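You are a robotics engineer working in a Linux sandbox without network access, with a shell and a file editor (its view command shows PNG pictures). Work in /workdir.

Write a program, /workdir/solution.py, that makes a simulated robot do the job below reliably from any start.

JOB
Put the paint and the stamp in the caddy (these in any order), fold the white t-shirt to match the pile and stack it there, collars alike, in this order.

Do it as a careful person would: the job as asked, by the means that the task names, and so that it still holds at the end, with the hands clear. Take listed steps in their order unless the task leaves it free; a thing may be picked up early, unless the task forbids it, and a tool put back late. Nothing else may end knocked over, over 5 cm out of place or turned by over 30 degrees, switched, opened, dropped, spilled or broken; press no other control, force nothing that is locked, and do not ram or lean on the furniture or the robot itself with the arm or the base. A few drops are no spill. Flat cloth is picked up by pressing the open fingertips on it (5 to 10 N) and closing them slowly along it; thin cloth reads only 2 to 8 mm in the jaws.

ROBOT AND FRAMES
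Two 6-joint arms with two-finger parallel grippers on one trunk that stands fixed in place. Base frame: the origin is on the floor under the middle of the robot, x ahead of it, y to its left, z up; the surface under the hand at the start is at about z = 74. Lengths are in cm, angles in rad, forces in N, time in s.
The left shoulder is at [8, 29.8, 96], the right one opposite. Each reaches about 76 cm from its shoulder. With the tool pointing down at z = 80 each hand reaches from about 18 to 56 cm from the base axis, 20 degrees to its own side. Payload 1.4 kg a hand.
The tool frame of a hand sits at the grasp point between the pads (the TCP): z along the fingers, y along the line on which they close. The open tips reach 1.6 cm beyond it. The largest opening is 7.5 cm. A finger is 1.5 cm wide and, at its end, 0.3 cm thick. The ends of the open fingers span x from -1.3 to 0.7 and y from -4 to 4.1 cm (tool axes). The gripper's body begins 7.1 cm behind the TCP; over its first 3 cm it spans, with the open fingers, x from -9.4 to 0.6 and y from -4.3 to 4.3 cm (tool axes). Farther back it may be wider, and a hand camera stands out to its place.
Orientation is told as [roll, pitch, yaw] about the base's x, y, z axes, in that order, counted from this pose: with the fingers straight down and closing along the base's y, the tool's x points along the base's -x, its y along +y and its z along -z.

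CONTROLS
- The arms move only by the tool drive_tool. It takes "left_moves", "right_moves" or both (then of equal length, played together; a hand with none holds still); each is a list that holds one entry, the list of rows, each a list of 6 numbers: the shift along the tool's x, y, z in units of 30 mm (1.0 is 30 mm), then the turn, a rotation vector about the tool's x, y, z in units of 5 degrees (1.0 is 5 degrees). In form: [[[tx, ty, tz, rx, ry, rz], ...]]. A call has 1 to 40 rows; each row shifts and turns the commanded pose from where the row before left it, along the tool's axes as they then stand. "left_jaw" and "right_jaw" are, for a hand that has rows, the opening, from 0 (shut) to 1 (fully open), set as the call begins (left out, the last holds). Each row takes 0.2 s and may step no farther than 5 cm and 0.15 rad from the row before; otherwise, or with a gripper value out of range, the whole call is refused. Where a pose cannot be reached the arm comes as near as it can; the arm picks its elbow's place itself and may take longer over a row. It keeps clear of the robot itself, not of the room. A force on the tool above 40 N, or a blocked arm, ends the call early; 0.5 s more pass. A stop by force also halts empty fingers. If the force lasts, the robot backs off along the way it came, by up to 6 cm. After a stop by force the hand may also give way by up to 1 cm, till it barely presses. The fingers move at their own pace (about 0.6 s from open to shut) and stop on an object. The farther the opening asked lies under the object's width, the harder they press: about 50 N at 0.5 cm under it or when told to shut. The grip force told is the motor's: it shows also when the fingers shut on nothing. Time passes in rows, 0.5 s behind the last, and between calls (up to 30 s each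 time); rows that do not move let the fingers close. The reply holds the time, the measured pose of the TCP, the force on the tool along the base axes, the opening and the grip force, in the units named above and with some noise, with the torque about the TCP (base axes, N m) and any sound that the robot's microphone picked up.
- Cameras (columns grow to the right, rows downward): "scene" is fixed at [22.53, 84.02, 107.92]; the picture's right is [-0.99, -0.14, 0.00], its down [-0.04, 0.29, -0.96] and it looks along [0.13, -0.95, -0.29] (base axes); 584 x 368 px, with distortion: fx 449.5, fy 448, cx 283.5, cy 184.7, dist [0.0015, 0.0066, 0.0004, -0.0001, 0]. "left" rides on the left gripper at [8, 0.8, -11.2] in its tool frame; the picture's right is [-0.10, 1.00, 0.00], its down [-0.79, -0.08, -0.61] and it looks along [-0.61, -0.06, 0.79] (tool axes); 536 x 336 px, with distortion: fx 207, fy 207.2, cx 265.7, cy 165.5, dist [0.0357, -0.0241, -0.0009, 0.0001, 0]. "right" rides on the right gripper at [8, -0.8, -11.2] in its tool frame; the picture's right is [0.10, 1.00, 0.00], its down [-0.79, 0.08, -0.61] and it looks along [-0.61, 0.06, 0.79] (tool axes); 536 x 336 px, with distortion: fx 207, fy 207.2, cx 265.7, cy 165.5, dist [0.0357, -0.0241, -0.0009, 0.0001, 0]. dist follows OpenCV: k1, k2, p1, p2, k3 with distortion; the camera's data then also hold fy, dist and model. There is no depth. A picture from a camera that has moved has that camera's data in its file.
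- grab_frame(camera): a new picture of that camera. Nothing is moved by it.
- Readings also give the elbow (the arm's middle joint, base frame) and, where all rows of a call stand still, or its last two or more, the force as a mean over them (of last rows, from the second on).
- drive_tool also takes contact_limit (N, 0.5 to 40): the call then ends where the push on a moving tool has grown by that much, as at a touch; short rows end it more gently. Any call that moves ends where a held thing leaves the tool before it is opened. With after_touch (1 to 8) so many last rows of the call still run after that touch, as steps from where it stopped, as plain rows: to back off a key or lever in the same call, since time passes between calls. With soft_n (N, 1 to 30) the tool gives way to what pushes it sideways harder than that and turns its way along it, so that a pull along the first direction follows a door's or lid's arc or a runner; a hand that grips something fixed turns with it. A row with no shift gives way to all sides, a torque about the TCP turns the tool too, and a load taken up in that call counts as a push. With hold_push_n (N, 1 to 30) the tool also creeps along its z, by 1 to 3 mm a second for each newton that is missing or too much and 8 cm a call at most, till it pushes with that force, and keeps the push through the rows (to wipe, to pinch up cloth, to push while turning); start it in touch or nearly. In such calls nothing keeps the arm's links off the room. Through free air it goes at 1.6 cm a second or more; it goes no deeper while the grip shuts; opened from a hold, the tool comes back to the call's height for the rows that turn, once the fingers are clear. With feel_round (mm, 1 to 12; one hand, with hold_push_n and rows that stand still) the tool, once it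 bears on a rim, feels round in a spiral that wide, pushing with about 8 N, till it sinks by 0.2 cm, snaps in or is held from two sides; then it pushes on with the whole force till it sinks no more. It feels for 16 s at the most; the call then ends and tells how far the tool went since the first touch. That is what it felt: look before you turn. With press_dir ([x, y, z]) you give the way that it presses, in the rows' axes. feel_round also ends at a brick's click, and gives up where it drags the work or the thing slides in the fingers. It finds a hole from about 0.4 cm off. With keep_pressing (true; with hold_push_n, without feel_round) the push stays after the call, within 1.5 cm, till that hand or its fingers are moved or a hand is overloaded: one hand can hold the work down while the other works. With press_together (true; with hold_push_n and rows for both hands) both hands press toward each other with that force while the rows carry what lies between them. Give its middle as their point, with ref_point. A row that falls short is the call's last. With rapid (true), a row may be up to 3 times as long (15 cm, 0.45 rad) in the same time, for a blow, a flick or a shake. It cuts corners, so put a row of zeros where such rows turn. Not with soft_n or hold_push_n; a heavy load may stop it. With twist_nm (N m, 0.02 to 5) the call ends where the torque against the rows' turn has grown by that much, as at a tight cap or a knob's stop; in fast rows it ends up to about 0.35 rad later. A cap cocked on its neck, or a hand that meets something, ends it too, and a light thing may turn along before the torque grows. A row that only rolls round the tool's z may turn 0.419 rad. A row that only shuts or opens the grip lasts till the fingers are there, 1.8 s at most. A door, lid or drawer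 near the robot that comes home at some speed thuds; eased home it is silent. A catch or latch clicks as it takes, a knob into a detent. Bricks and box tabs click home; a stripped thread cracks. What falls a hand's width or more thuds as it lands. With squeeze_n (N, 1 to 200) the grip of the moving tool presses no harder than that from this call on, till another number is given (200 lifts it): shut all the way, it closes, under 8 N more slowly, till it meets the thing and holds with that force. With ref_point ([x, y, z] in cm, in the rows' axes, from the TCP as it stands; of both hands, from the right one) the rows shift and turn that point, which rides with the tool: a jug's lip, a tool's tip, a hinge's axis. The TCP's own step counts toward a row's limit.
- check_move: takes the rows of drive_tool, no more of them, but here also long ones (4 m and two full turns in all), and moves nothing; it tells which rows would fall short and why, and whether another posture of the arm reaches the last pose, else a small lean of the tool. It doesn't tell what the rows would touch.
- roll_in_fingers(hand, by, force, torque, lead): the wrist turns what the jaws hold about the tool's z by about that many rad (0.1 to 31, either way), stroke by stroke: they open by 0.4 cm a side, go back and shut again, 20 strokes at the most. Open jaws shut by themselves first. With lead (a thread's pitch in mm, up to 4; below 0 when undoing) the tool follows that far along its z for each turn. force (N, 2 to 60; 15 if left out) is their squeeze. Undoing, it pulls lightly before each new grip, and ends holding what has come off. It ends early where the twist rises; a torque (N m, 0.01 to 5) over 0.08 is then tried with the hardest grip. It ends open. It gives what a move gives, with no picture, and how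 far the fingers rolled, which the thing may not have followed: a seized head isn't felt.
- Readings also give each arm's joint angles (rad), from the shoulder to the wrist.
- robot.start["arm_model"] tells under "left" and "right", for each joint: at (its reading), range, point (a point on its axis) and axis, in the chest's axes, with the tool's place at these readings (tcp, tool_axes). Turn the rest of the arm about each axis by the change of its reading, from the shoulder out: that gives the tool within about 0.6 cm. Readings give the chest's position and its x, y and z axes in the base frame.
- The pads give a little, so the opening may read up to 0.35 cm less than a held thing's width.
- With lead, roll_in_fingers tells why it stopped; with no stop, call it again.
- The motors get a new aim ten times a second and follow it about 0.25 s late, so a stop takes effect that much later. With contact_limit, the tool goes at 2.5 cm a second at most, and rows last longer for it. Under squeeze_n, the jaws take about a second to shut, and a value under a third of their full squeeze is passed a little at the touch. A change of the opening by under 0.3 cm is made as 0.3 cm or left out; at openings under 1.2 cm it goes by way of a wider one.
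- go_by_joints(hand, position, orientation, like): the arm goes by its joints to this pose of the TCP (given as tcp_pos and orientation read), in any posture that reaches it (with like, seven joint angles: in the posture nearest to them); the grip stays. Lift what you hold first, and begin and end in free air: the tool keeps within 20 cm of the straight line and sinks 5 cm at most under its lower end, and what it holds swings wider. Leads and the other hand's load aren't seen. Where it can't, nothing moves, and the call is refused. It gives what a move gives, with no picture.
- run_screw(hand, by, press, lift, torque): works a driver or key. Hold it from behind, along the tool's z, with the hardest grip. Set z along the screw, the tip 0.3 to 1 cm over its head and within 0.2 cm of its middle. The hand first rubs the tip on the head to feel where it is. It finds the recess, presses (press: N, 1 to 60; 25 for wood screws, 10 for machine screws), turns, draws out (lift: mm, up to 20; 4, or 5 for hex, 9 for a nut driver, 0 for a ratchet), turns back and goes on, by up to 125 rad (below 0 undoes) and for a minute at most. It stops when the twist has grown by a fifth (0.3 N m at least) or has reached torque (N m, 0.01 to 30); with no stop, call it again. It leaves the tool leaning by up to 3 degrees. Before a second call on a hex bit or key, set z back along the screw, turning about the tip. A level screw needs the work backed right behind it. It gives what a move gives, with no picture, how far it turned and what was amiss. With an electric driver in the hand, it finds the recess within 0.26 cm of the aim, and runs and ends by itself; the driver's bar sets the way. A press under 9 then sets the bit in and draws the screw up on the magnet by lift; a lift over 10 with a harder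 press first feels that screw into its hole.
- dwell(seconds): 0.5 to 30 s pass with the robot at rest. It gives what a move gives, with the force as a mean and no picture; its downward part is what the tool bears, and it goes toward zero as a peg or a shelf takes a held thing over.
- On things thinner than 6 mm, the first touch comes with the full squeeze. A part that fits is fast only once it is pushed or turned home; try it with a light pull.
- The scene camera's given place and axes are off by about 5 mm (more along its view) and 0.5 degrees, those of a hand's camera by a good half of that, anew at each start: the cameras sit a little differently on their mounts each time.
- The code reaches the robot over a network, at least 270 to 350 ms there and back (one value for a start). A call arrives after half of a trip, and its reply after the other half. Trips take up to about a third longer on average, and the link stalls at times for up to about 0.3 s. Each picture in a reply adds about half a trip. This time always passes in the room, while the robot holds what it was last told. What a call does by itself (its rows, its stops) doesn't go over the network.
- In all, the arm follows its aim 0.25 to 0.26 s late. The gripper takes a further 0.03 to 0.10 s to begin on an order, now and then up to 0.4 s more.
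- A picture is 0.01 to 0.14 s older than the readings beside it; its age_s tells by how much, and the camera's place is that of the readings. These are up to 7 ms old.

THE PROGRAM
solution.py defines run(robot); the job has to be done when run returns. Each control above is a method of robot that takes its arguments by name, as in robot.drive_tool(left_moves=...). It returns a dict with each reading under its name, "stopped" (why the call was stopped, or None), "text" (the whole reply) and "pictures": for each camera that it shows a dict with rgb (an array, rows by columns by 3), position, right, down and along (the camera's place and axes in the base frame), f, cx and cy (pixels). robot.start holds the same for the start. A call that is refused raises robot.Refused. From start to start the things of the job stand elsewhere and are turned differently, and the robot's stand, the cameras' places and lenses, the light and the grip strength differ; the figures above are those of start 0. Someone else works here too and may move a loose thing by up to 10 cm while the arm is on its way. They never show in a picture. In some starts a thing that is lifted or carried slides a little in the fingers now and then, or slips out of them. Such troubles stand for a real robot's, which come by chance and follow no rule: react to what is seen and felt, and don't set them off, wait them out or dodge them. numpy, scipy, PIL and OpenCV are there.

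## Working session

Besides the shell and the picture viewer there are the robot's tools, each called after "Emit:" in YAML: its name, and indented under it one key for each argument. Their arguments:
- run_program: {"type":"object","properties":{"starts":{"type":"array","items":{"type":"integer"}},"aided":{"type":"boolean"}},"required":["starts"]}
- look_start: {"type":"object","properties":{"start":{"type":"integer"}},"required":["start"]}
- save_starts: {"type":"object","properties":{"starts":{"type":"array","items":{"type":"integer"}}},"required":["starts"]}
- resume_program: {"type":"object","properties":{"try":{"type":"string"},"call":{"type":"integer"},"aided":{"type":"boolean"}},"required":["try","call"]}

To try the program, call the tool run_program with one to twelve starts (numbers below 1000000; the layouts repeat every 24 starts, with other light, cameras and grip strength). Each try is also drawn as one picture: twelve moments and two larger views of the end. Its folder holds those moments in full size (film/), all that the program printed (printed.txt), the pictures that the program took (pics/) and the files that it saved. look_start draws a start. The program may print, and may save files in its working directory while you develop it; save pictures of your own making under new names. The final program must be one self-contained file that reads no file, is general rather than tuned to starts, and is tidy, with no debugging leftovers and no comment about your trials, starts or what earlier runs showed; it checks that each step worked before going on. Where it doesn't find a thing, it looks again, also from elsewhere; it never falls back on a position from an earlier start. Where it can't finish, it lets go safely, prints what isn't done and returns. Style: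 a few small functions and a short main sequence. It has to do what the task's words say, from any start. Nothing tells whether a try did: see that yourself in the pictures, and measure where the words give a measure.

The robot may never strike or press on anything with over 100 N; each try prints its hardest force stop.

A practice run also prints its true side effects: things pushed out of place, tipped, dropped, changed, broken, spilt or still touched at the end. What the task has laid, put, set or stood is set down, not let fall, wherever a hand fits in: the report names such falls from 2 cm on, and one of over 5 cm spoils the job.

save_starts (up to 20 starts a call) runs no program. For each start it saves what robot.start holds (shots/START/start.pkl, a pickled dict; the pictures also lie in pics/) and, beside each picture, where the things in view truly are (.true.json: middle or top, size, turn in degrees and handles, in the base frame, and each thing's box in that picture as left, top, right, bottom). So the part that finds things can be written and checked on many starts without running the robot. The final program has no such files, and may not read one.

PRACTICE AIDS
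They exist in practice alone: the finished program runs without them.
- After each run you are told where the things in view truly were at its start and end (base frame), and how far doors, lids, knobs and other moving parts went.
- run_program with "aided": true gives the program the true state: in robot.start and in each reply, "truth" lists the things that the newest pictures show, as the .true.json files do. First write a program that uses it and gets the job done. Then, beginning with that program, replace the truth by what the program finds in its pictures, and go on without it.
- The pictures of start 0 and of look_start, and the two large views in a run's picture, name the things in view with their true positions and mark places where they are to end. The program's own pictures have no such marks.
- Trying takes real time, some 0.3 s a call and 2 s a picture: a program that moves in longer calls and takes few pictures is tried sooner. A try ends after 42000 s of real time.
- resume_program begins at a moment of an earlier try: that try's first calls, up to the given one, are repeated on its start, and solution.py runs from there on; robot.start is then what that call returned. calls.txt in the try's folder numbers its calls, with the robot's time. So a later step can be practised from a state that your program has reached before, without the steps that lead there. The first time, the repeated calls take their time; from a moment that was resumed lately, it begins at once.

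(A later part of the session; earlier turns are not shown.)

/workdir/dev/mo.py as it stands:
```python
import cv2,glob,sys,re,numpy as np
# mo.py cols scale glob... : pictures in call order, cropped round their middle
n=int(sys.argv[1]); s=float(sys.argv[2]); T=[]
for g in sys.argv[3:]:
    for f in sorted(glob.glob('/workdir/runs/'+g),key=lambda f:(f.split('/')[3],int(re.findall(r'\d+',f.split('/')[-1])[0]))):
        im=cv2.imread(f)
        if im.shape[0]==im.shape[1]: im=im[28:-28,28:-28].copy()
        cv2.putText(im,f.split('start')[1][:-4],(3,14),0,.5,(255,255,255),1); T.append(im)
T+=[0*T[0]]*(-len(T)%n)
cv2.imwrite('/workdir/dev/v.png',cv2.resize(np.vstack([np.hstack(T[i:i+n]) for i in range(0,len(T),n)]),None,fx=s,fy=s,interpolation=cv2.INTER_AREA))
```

View /workdir/dev/v.png

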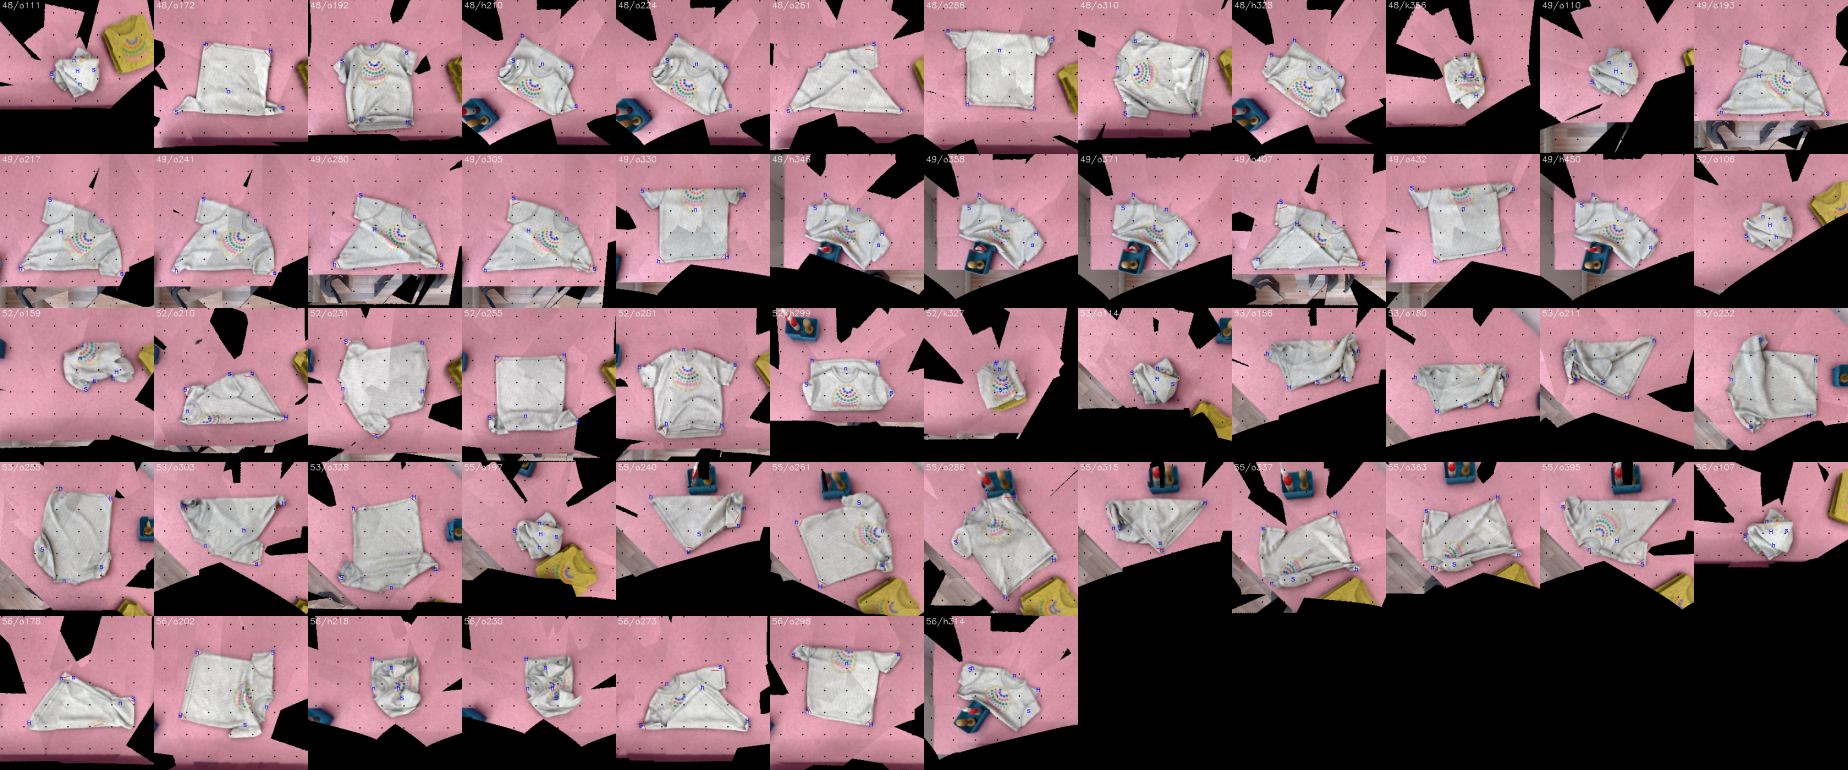

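```bash
cd /workdir/runs; for s in 57 58 60 61 65; do echo == $s; grep -E "^(LIE|HALVED|PACKET|MISSED|LENGTH|Trace)" 035_start$s/log.txt | cut -c1-200 | sed -e 's/LENGTH \(....\).*/L\1/' -e 's/False/0/g' -e 's/True/1/g' | awk '/^L[0-9]/{printf "%s ",$0;next}{print}'; done; cd ../dev;  python3 mo.py 12 0.55 '035_start5[78]/[ohk]*.png' '035_start6*/[ohk]*.png'
```

```text
== 57
LIE 0 area 326.9375 face 1 body 0 corners 0 -1
L37.3 L35.4 L39.1 L44.6 LIE 1 area 898.125 face 1 body 0 corners 1 0.42
LIE 2 area 1239.5625 face 1 body 1 corners 1 0.07
HALVED [48.72  1.07] 4.758457509329513 depths [14.25 20.7  20.89] edges [-13.82  14.  ] print [-6.78 -2.97] area 499.6875
MISSED the halves don't lie on each other
LIE 0 area 526.0625 face 1 body 0 corners 0 -1
L33.9 L51.8 LIE 1 area 1047.9375 face 1 body 0 corners 1 0.27
LIE 2 area 1050.0625 face 1 body 1 corners 1 0.22
HALVED [25.93 21.72] 3.1577201710309777 depths [20.93 20.83 21.21] edges [-17.01  17.01] print [-7.47  0.5 ] area 752.0625
PACKET [-11.06  10.22  -9.21   9.84] size [21.29 19.05] out [0.76 0.49 0.02 0.33] print [-2.64 -1.57] area 393.5625 fill 0.9704010865036933 pile [ 37.09 -13.58] 6.0501010902175105
== 58
LIE 0 area 327.9375 face 0 body 0 corners 0 -1
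L39.8 L43.8 L48.0 LIE 1 area 841.125 face 1 body 0 corners 1 0.27
LIE 2 area 963.75 face 1 body 0 corners 1 0.12
LIE 3 area 1161.75 face 1 body 0 corners 1 0.05
L51.5 LIE 4 area 971.0625 face 1 body 0 corners 1 0.17
LIE 5 area 1087.125 face 1 body 1 corners 1 0.23
HALVED [37.19 34.57] 2.5645986450728717 depths [18.83 18.97 19.87] edges [-17.16  17.03] print [-6.8  -0.31] area 691.1875
MISSED the halves don't lie on each other
LIE 0 area 708.5625 face 1 body 0 corners 0 -1
L39.9 L45.7 LIE 1 area 881.0625 face 1 body 0 corners 1 0.24
LIE 2 area 862.75 face 1 body 0 corners 1 0.36
LIE 3 area 846.375 face 1 body 0 corners 1 0.33
L45.6 L45.9 LIE 4 area 913.5 face 1 body 0 corners 1 0.37
LIE 5 area 906.4375 face 1 body 0 corners 1 0.35
LIE 6 area 878.875 face 1 body 0 corners 1 0.25
L49.8 LIE 7 area 893.0 face 1 body 0 corners 1 0.19
== 60
LIE 0 area 338.25 face 0 body 0 corners 0 -1
L43.0 L44.3 L41.2 L48.3 MISSED the cloth has slipped out
LIE 1 area 448.375 face 1 body 0 corners 0 -1
L50.8 LIE 2 area 975.1875 face 1 body 0 corners 1 0.12
LIE 3 area 1287.0 face 1 body 1 corners 1 0.2
HALVED [42.51 -1.09] 4.497709155172548 depths [20.19 20.11 20.33] edges [-19.85  17.27] print 0 area 703.375
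MISSED the halves don't lie on each other
LIE 0 area 720.6875 face 1 body 0 corners 0 -1
L52.7 LIE 1 area 931.625 face 0 body 0 corners 1 0.14
LIE 2 area 1162.375 face 0 body 1 corners 1 0.21
LIE 3 area 1284.0 face 1 body 1 corners 1 0.1
HALVED [34.52 30.34] 2.5512855554300935 depths [21.88 22.66 22.6 ] edges [-17.82  17.82] print 0 area 727.5625
MISSED the halves don't lie on each other
== 61
LIE 0 area 324.125 face 1 body 0 corners 0 -1
L41.5 L41.7 L46.7 LIE 1 area 785.9375 face 0 body 0 corners 1 0.27
LIE 2 area 788.8125 face 0 body 0 corners 1 0.37
LIE 3 area 795.0625 face 0 body 0 corners 1 0.53
L44.1 L49.3 LIE 4 area 783.75 face 0 body 0 corners 1 0.21
LIE 5 area 1062.0 face 0 body 1 corners 1 0.23
LIE 6 area 1294.875 face 1 body 1 corners 1 0.12
HALVED [48.15  1.57] 4.667137822594481 depths [23.66 23.72 23.27] edges [-16.51  16.51] print [-6.41 -0.79] area 795.9375
PACKET [-10.08  10.98  -6.92  10.11] size [21.06 17.03] out [1.79 0.19 0.41 0.36] print [-3.85  0.62] area 350.5625 fill 0.9774598903141697 pile [ 37.44 -14.88] 6.166165436017094
LIE 0 area 280.625 face 1 body 0 corners 0 -1
MISSED a pinch is empty
LIE 1 area 296.4375 face 1 body 0 corners 0 -1
L41.7 L47.0 LIE 2 area 984.1875 face 1 body 0 corners 1 0.14
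LIE 3 area 1146.0625 face 1 body 1 corners 1 0.2
HALVED [25.5  22.02] 3.191768749556811 depths [21.1  21.05 21.45] edges [-16.42  16.42] print [-7.65  0.28] area 740.4375
PACKET [-13.55   9.94  -8.05   9.4 ] size [23.49 17.46] out [0.23 0.07 0.39 0.8 ] print [-2.61 -1.21] area 399.875 fill 0.975025042202311 pile [ 37.28 -14.41] 6.187473570098474
== 65
LIE 0 area 333.75 face 0 body 0 corners 0 -1
L40.0 L46.7 LIE 1 area 785.75 face 0 body 0 corners 1 0.16
LIE 2 area 819.5 face 0 body 0 corners 1 0.38
LIE 3 area 795.5625 face 0 body 0 corners 1 0.39
L45.7 L43.9 L47.7 LIE 4 area 922.8125 face 1 body 0 corners 1 0.12
LIE 5 area 1110.0 face 1 body 1 corners 1 0.23
HALVED [26.09 20.3 ] 3.115766587002759 depths [22.   21.18 21.59] edges [-16.52  16.52] print [-7.87  0.58] area 780.3125
PACKET [-13.98   9.43  -9.34   9.63] size [23.41 18.97] out [1.49 0.49 0.38 0.07] print [-2.17 -1.63] area 413.875 fill 0.932010136388217 pile [ 41.6  -14.64] 0.4510457037064718
LIE 0 area 352.5 face 0 body 0 corners 0 -1
MISSED the right hand fell short
LIE 1 area 342.0625 face 0 body 0 corners 0 -1
L36.4 L44.5 L42.9 L46.4 LIE 2 area 863.4375 face 0 body 0 corners 1 0.29
LIE 3 area 1294.6875 face 1 body 0 corners 1 0.13
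LIE 4 area 1183.8125 face 1 body 0 corners 1 0.1
L46.1 L37.9 L47.1 LIE 5 area 967.875 face 0 body 0 corners 1 0.34
LIE 6 area 1032.9375 face 0 body 0 corners 1 0.36
LIE 7 area 1006.125 face 0 body 0 corners 1 0.17
L48.6 
```

View /workdir/dev/v.png

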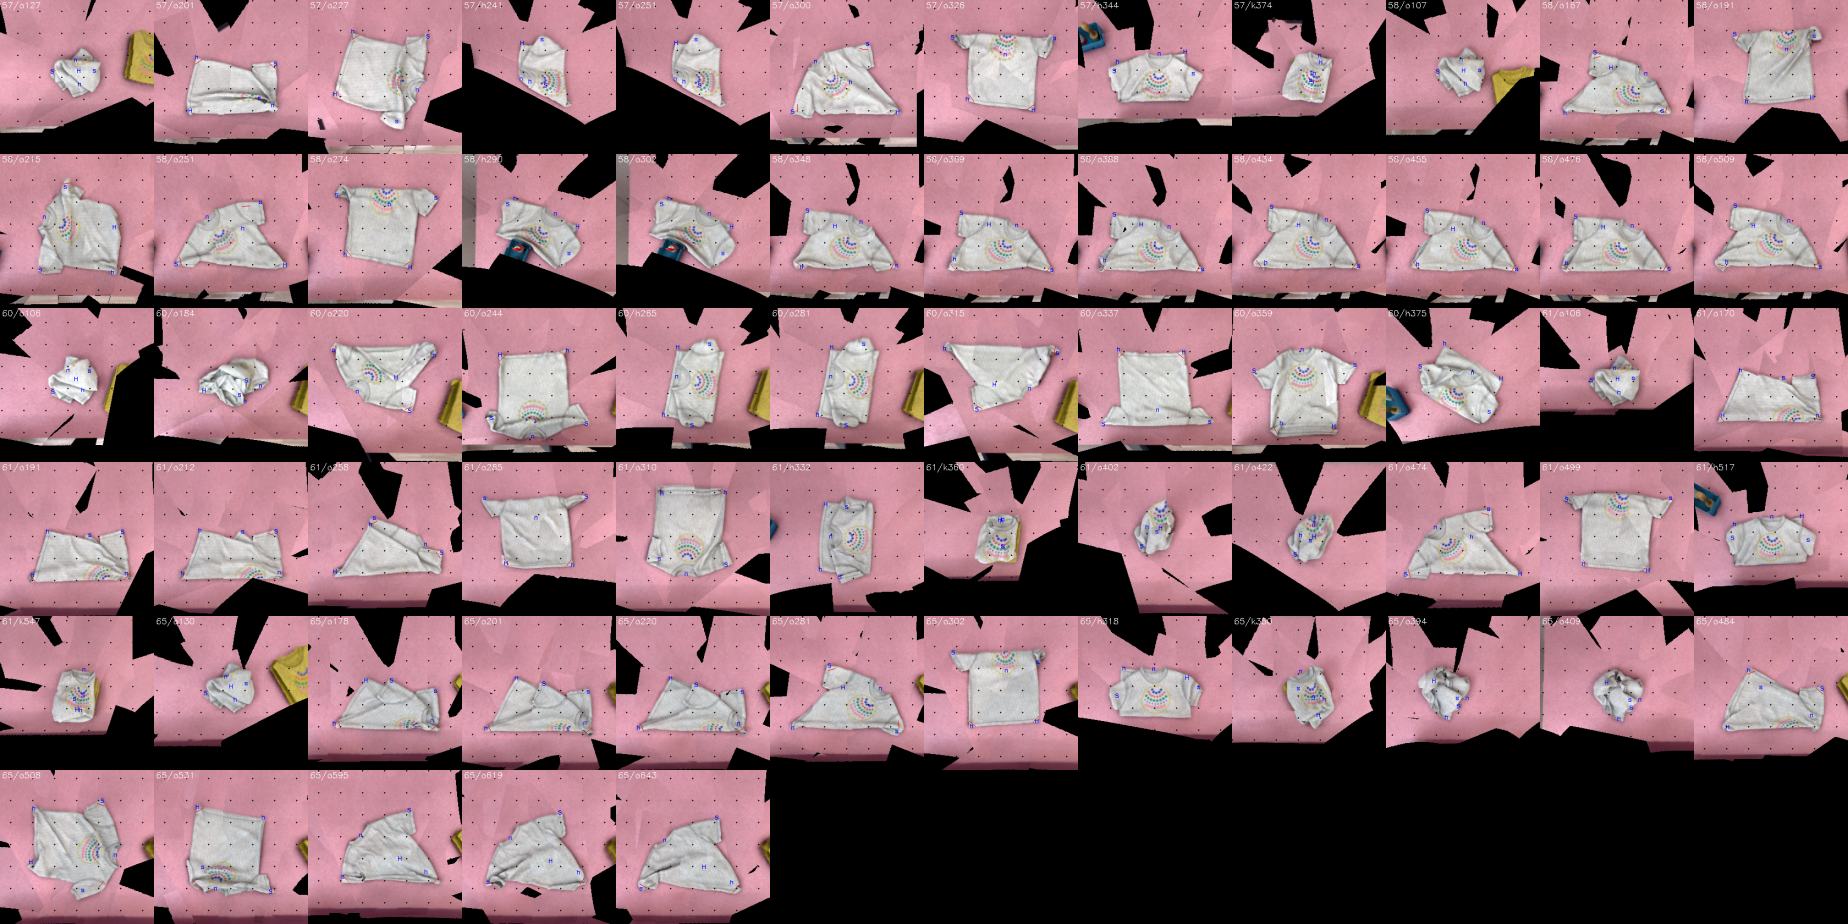

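```bash
cd /workdir/dev; wc -l p?_*.py; cat p7_cloth.py p8_shirt.py
```

```text
  140 p1_geom.py
  250 p2_vision.py
  242 p3_rig.py
   30 p4_survey.py
  158 p5_things.py
  154 p6_stow.py
  166 p7_cloth.py
  123 p8_shirt.py
  155 p9_plan.py
  159 pa_move.py
  216 pb_fold.py
   44 pc_main.py
 1837 total


# ---------------------------------------------------------------- handling cloth

STIFFNESS = np.array([9000.0, 9000.0, 3000.0])


def tips_at(xy, height, R):
    """The pose that has the lowest point of the shut fingertips at a height over a place."""
    return at(xy, height + 0.8 * abs(R[2, 0])) - R @ [-0.3, 0, TIP], R


def tips(rig, hand):
    p, R = rig.pose(hand)
    return p + R @ [-0.3, 0, TIP] - (TABLE + 0.8 * abs(R[2, 0])) * UP


def ground(rig, xy):
    """The height of what lies under a place: the pile or the table."""
    return PILE.height * (np.abs(rig.things[PILE].site.local(xy)) < [11.3, 9.3]).all()


def pressed(hand, pose, force):
    """The aim at which the soft joints push straight down with a force at a read pose."""
    q = joints(hand, *pose)[0]
    links, R = chain(hand, q)
    levers = (pose[0] - links[:3])[:, :2] @ way(q[0])
    bent, bent_axes = chain(hand, q + np.r_[0, force * levers / STIFFNESS, 0, 0])
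    return pose[0] + bent[-1] - links[-1], bent_axes @ R.T @ pose[1]


def pinch_options(rig, hand, xy, yaw, leeway):
    """Cost and pose of pinches with level fingertips at a yaw or, less gladly, its opposite, give or take a leeway."""
    options = []
    for off, back in product(np.linspace(-leeway, leeway, 1 + 2 * int(leeway / 0.24)), (0, np.pi)):
        twist = abs(wrap(yaw + back + off - azimuth(hand, xy)))
        options += [(0.01 * twist + 0.04 * (back + abs(off) + abs(tilt - 0.3)),
                     tips_at(xy, ground(rig, xy) + 2, attitude(yaw + back + off, tilt)))
                    for tilt in np.arange(-0.48, 0.85, 0.12) if twist < 2.2]
    return options


def plan_corners(rig, corners, hands=HANDS):
    """For each hand the place and tool axes of the best pinch at corners (place, heading), and the room that it leaves."""
    plans = []
    for order in permutations(hands, len(corners)):
        options = {h: pinch_options(rig, h, xy, easier_yaw(h, xy, xy, yaw, 0)[0], 1.0) for h, (xy, yaw) in zip(order, corners)}
        poses, room = choose(rig, options, 4.0)
        plans.append(({h: (xy, poses[h][1]) for h, (xy, yaw) in zip(order, corners)}, room))
    return max(plans, key=lambda plan: plan[1])


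def plan_line(rig, places, goals, yaw):
    """The same for a line with a place for each hand, with the wrists set for carrying it to goals."""
    turned = bearing_of(goals) - bearing_of(places)
    poses, room = choose(rig, {h: pinch_options(rig, h, xy, easier_yaw(h, xy, goals[h], yaw, turned)[0], 0.3)
                               for h, xy in places.items()}, 4.5)
    return {h: (xy, poses[h][1]) for h, xy in places.items()}, room


def bearing_of(places):
    """The heading of the line from the right hand's place to the left one's, counted from straight across."""
    line = places["left"] - places["right"]
    return np.arctan2(-line[..., 0], line[..., 1])


def easier_yaw(hand, start, end, yaw, turned):
    """Of a yaw and its opposite, the one that twists a wrist less on a way along which it is turned; and how much."""
    change = turned - azimuth(hand, end) + azimuth(hand, start)
    midway = wrap(2 * (yaw - azimuth(hand, start)) + change) / 2
    return azimuth(hand, start) + midway - change / 2, abs(midway) + abs(change) / 2


def expect(rig, places, within):
    for hand, place in places.items():
        if np.linalg.norm(tips(rig, hand) - place) > within:
            raise Missed(f"the {hand} hand fell short")


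def press_on(rig, spots, width, force=6.0):
    """Set open fingertips down; spots hold a place and tool axes for each hand."""
    def poses(height):
        return {h: tips_at(xy, ground(rig, xy) + height, R) for h, (xy, R) in spots.items()}

    idle = {h: parked(h) for h in HANDS if h not in spots and not holding(rig, h)}
    rig.travel(poses(3.5) | idle, jaws={h: width for h in spots})
    expect(rig, {h: [*xy, ground(rig, xy) + 3.5] for h, (xy, R) in spots.items()}, 2.5)
    rig.move({h: [pose] for h, pose in poses(2).items()}, step=2.5)
    touch = {h: rig.as_read(h, pose) for h, pose in poses(0).items()}
    rig.drive({h: [between(rig.aim[h], p, 0.5), p] + [pressed(h, p, force * k / 3) for k in (1, 2, 3)]
               for h, p in touch.items()}, pressing=True)


def pinch(rig, spots, width=3.5):
    """Press open fingertips on cloth, shut them and lift a little; a hand that comes up empty presses again, harder."""
    for force in (6.0, 9.0):
        press_on(rig, spots, width, force)
        rig.grip({h: 0 for h in spots}, rows=1)
        rig.move({h: [tips_at(xy, ground(rig, xy) + 2.5, R)] for h, (xy, R) in spots.items()}, step=1.2,
                 jaws={h: 0 for h in spots})
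        spots = {h: spot for h, spot in spots.items() if not holding(rig, h)}
        if not spots:
            return
    raise Missed("a pinch is empty")


def holding(rig, hand):
    return 0.1 < rig.opening(hand) < 2.0


def span(rig):
    return np.linalg.norm(tips(rig, "left") - tips(rig, "right"))


def twist_of(hand, pose):
    """How far a tool is turned about its own axis from its arm's heading."""
    across = perp(way(azimuth(hand, pose[0]))) @ (pose[1] @ DOWN)[:2]
    return float(np.arctan2(across[0], across[1]))


def carrying_options(hand, point, twist, lean):
    """Cost and pose of ways to have the fingertips at a point (x, y, height), leaning outward as wished."""
    bearing = azimuth(hand, point)
    return [(0.03 * abs(tilt - lean) + 0.15 * abs(roll),
             tips_at(point, point[2], turn(np.r_[way(bearing), 0] * roll) @ attitude(bearing + twist, tilt, bearing)))
            for tilt in np.arange(-0.6, 1.9, 0.1) for roll in (0, -0.3, 0.3)]


def sweep(rig, paths, yaws=None, lean=0.3, step=3.5, within=5.0, **options):
    """Carry what the hands hold along paths of (x, y, height), in step, turning them to some yaws on the way."""
    paths = {h: np.vstack([tips(rig, h), path]) for h, path in paths.items()}
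    lengths = np.max([np.linalg.norm(np.diff(path, axis=0), axis=1) for path in paths.values()], 0)
    marks = np.r_[0, np.cumsum(lengths)]
    first = {h: twist_of(h, rig.pose(h)) for h in paths}
    last = {h: np.clip(wrap(yaws[h] - azimuth(h, paths[h][-1])) if yaws else first[h], -1.8, 1.8) for h in paths}
    stops = []
    for s in np.concatenate([np.linspace(a, b, 2 + int((b - a) / 12))[1:] for a, b in zip(marks, marks[1:])]):
        poses, room = choose(rig, {h: carrying_options(h, [np.interp(s, marks, c) for c in path.T],
                                                       first[h] + s / marks[-1] * (last[h] - first[h]), lean)
                                   for h, path in paths.items()}, 2.0)
        stops.append(poses)
        if room < 0.03: log('   stop', room, len(poses) > 1 and apart(poses), *[p[0] for p in poses.values()]) #DEV
    rig.move({h: [poses[h] for poses in stops] for h in paths}, step=step, swing=0.14, **options)
    expect(rig, {h: path[-1] for h, path in paths.items()}, within)
    if not all(holding(rig, h) for h in paths):
        raise Missed("the cloth has slipped out")


def lay(rig, site, half, path, yaws=None, **options):
    """Carry the line of cloth between the hands till it lies across a site, and along a path of (ahead, height) there."""
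    now = {h: tips(rig, h) for h in HANDS}
    first, turned = bearing_of(now), bearing_of(site.ends(0, half)) - bearing_of(now)
    start, goal = (now["left"] + now["right"]) / 2, np.r_[site(path[0][0], 0), path[0][1]]
    stops = []
    for share in np.linspace(0, 1, 2 + int(max(abs(turned) / 0.4, np.linalg.norm(goal - start) / 15)))[1:]:
        middle = start + [share, share, share ** 0.5 if goal[2] > start[2] else share] * (goal - start)
        width = span(rig) / 2 + share ** 0.5 * (abs(half) - span(rig) / 2)
        stops.append((Site(middle[:2], first + share * turned).ends(0, width), middle[2]))
    stops += [(site.ends(ahead, half), height) for ahead, height in path[1:]]
    yaws = yaws or {h: twist_of(h, rig.pose(h)) + azimuth(h, now[h]) + turned for h in HANDS}
    sweep(rig, {h: [(*places[h], height) for places, height in stops] for h in HANDS}, yaws, pressing=True, **options)


def let_go(rig, hands, width=3.5):
    rig.grip({h: width for h in hands}, rows=1, squeeze_n=200)
    rig.move({h: [raised(h, rig.pose(h), min(rig.pose(h)[0][2] + rise, TABLE + 50)) for rise in (2, 8)] for h in hands})


# ---------------------------------------------------------------- seeing the shirt

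class Sight:
    """The shirt from above."""

    def __init__(self, rig, views, near, height=0.5):
        self.views, self.grid = views, Grid(np.array(near[:2]) - 42, np.array(near[:2]) + 42, 0.25)
        self.hues, self.seen = from_above(views, self.grid, height)
        self.on_table = rig.table.grid.value(rig.table.inside, self.grid.xy) > 0.3
        cloth = self.grid.opened(white(self.hues) & (self.seen > 0) & self.on_table, 0.5)
        self.mask = ndimage.binary_fill_holes(largest(self.grid.closed(cloth, 0.75)))
        self.cells = self.grid.xy[self.mask]
        self.area = len(self.cells) * self.grid.cell ** 2
        self.middle = self.cells.mean(0) if self.area else np.array(near[:2])

    def blind_spot(self):
        """The middle of the largest patch on or beside the shirt that no picture shows well."""
        blind = (self.grid.distance(self.mask) < 2) & (self.seen < 0.011) & self.on_table & (self.grid.xy[..., 0] > 18)
        blind = largest(blind)
        return self.grid.xy[blind].mean(0) if blind.sum() * self.grid.cell ** 2 > 3 else None

    def hull(self):
        return cv2.approxPolyDP(cv2.convexHull(self.cells.astype(np.float32)), 1.8, True)[:, 0].astype(float)

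    def corner(self, direction, inset=1.9):
        """Where to pinch the corner that sticks out farthest in a direction, and the heading in which it points."""
        if not self.area:
            raise Missed("no cloth where it was expected")
        far = self.cells @ direction
        tip = self.cells[(far > far.max() - 0.3) & (np.linalg.norm(self.cells - self.cells[np.argmax(far)], axis=1) < 3)].mean(0)
        outward = unit(tip - self.cells[np.linalg.norm(self.cells - tip, axis=1) < 4.5].mean(0))
        return tip - inset * outward, heading(outward)

    def sharpness(self, xy, radius=5.0):
        """The share of the surroundings of a place that isn't cloth."""
        return 1 - (np.linalg.norm(self.cells - xy, axis=1) < radius).sum() * (self.grid.cell / radius) ** 2 / np.pi

    def emblem(self):
        """The middle of the print on the chest; None if it doesn't show."""
        spots = printed(self.grid, self.hues, self.mask)
        return spots.mean(0) if len(spots) * self.grid.cell ** 2 > 5 else None

    def extent(self, site, aside):
        """From where to where ahead the shirt reaches, along a line that runs to the side of a site."""
        ahead, beside = site.local(self.cells).T
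        ahead = ahead[abs(beside - aside) < 0.6]
        return (ahead.min(), ahead.max()) if len(ahead) else (0.0, 0.0)

    def sides(self, site, levels):
        """The same across a site, at some distances ahead."""
        return np.array([self.extent(Site(site.origin, site.angle + np.pi / 2), -ahead) for ahead in levels])


def see_shirt(rig, near, height=0.5):
    """Take pictures until the whole shirt has been seen."""
    views, spot = [], near
    for twist in (0.0, 0.0, 0.7, -0.7, 0.0, 1.2, -1.2):
        hand = nearer(spot)
        pose = vantage(rig, hand, spot, 36, twist)
        if pose is not None:
            rig.travel({hand: pose, other(hand): parked(other(hand))}, jaws={hand: 7.5})
            views.append(rig.look(hand))
        sight = Sight(rig, views, near, height)
        spot = sight.blind_spot()
        if spot is None:
            break
    return sight


def find_shirt(rig):
    """See the shirt where it was left, or else look for it all over the table."""
    for _ in range(3):
        near, sight = rig.shirt, see_shirt(rig, rig.shirt)
        rig.shirt = sight.middle if sight.area > 120 else largest_white(rig, tour(rig)).mean(0)
        if sight.area > 120 and np.linalg.norm(sight.middle - near) < 16:
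            return sight
    raise Failed("the shirt was not found")


def largest_white(rig, views):
    """The places of the table that the largest white thing covers."""
    grid = rig.table.grid
    hues, seen = from_above(views, grid, 2)
    cells = grid.xy[largest(grid.opened(white(hues) & (seen > 0) & (rig.table.inside > 1), 1.5))]
    if not len(cells):
        raise Failed("the shirt was not found")
    return cells


def open_body(sight):
    """A frame at the middle of the hem that faces the collar; None unless the shirt lies open, with its sleeves out."""
    hull, levels = sight.hull(), np.arange(7, 20, 2.0)
    for site in [Site((a + b) / 2, heading(perp(b - a))) for a, b in zip(hull, np.roll(hull, -1, 0)) if np.linalg.norm(b - a) > 18]:
        for _ in range(3):
            site = Site(site(np.median([sight.extent(site, b)[0] for b in range(-9, 10, 3)]), 0), site.angle)
            slope, offset = np.polyfit(levels, sight.sides(site, levels).mean(1), 1)
            site = Site(site(0, offset), site.angle + np.arctan(slope))
        widths, sleeves = np.diff(sight.sides(site, levels)), np.abs(sight.sides(site, range(22, 44))).max(0)
        hems, tops = np.transpose([sight.extent(site, b) for b in (-8, -4, 0, 4, 8)])
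        if np.abs(widths - 31).max() < 2.8 and sleeves.min() > 17.5 and np.ptp(hems) < 2.5 and tops.min() > 28:
            return site
    return None


def hem_corners(sight, body):
    """Where to pinch the hem's corners, and the direction from the shirt toward them."""
    return [sight.corner(unit(side * body.aside - body.ahead)) for side in (1, -1)], -body.ahead


def triangle_corners(sight):
    """The same for a shirt that is folded along a diagonal: its apex and that end which looks like a sleeve."""
    hull = sight.hull()
    a, b = hull[list(np.unravel_index(np.argmax(cdist(hull, hull)), (len(hull),) * 2))]
    base = Site((a + b) / 2, heading(perp(b - a) * max((hull - a) @ perp(b - a), key=abs)))
    apex = sight.corner(base.ahead)
    ends = [sight.corner(unit(side * base.aside + 0.25 * base.ahead)) for side in (1, -1)]
    sleeve, hem = sorted(ends, key=lambda end: 100 * sight.sharpness(end[0], 14) - np.linalg.norm(end[0] - apex[0]))
    line = apex[0] - sleeve[0]
    if np.linalg.norm(b - a) < 42 or base.local(apex[0])[0] < 14 or np.linalg.norm(line) < 20:
        return None, None
    return [apex, sleeve], -perp(unit(line)) * np.sign(perp(line) @ (hem[0] - apex[0]))
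```

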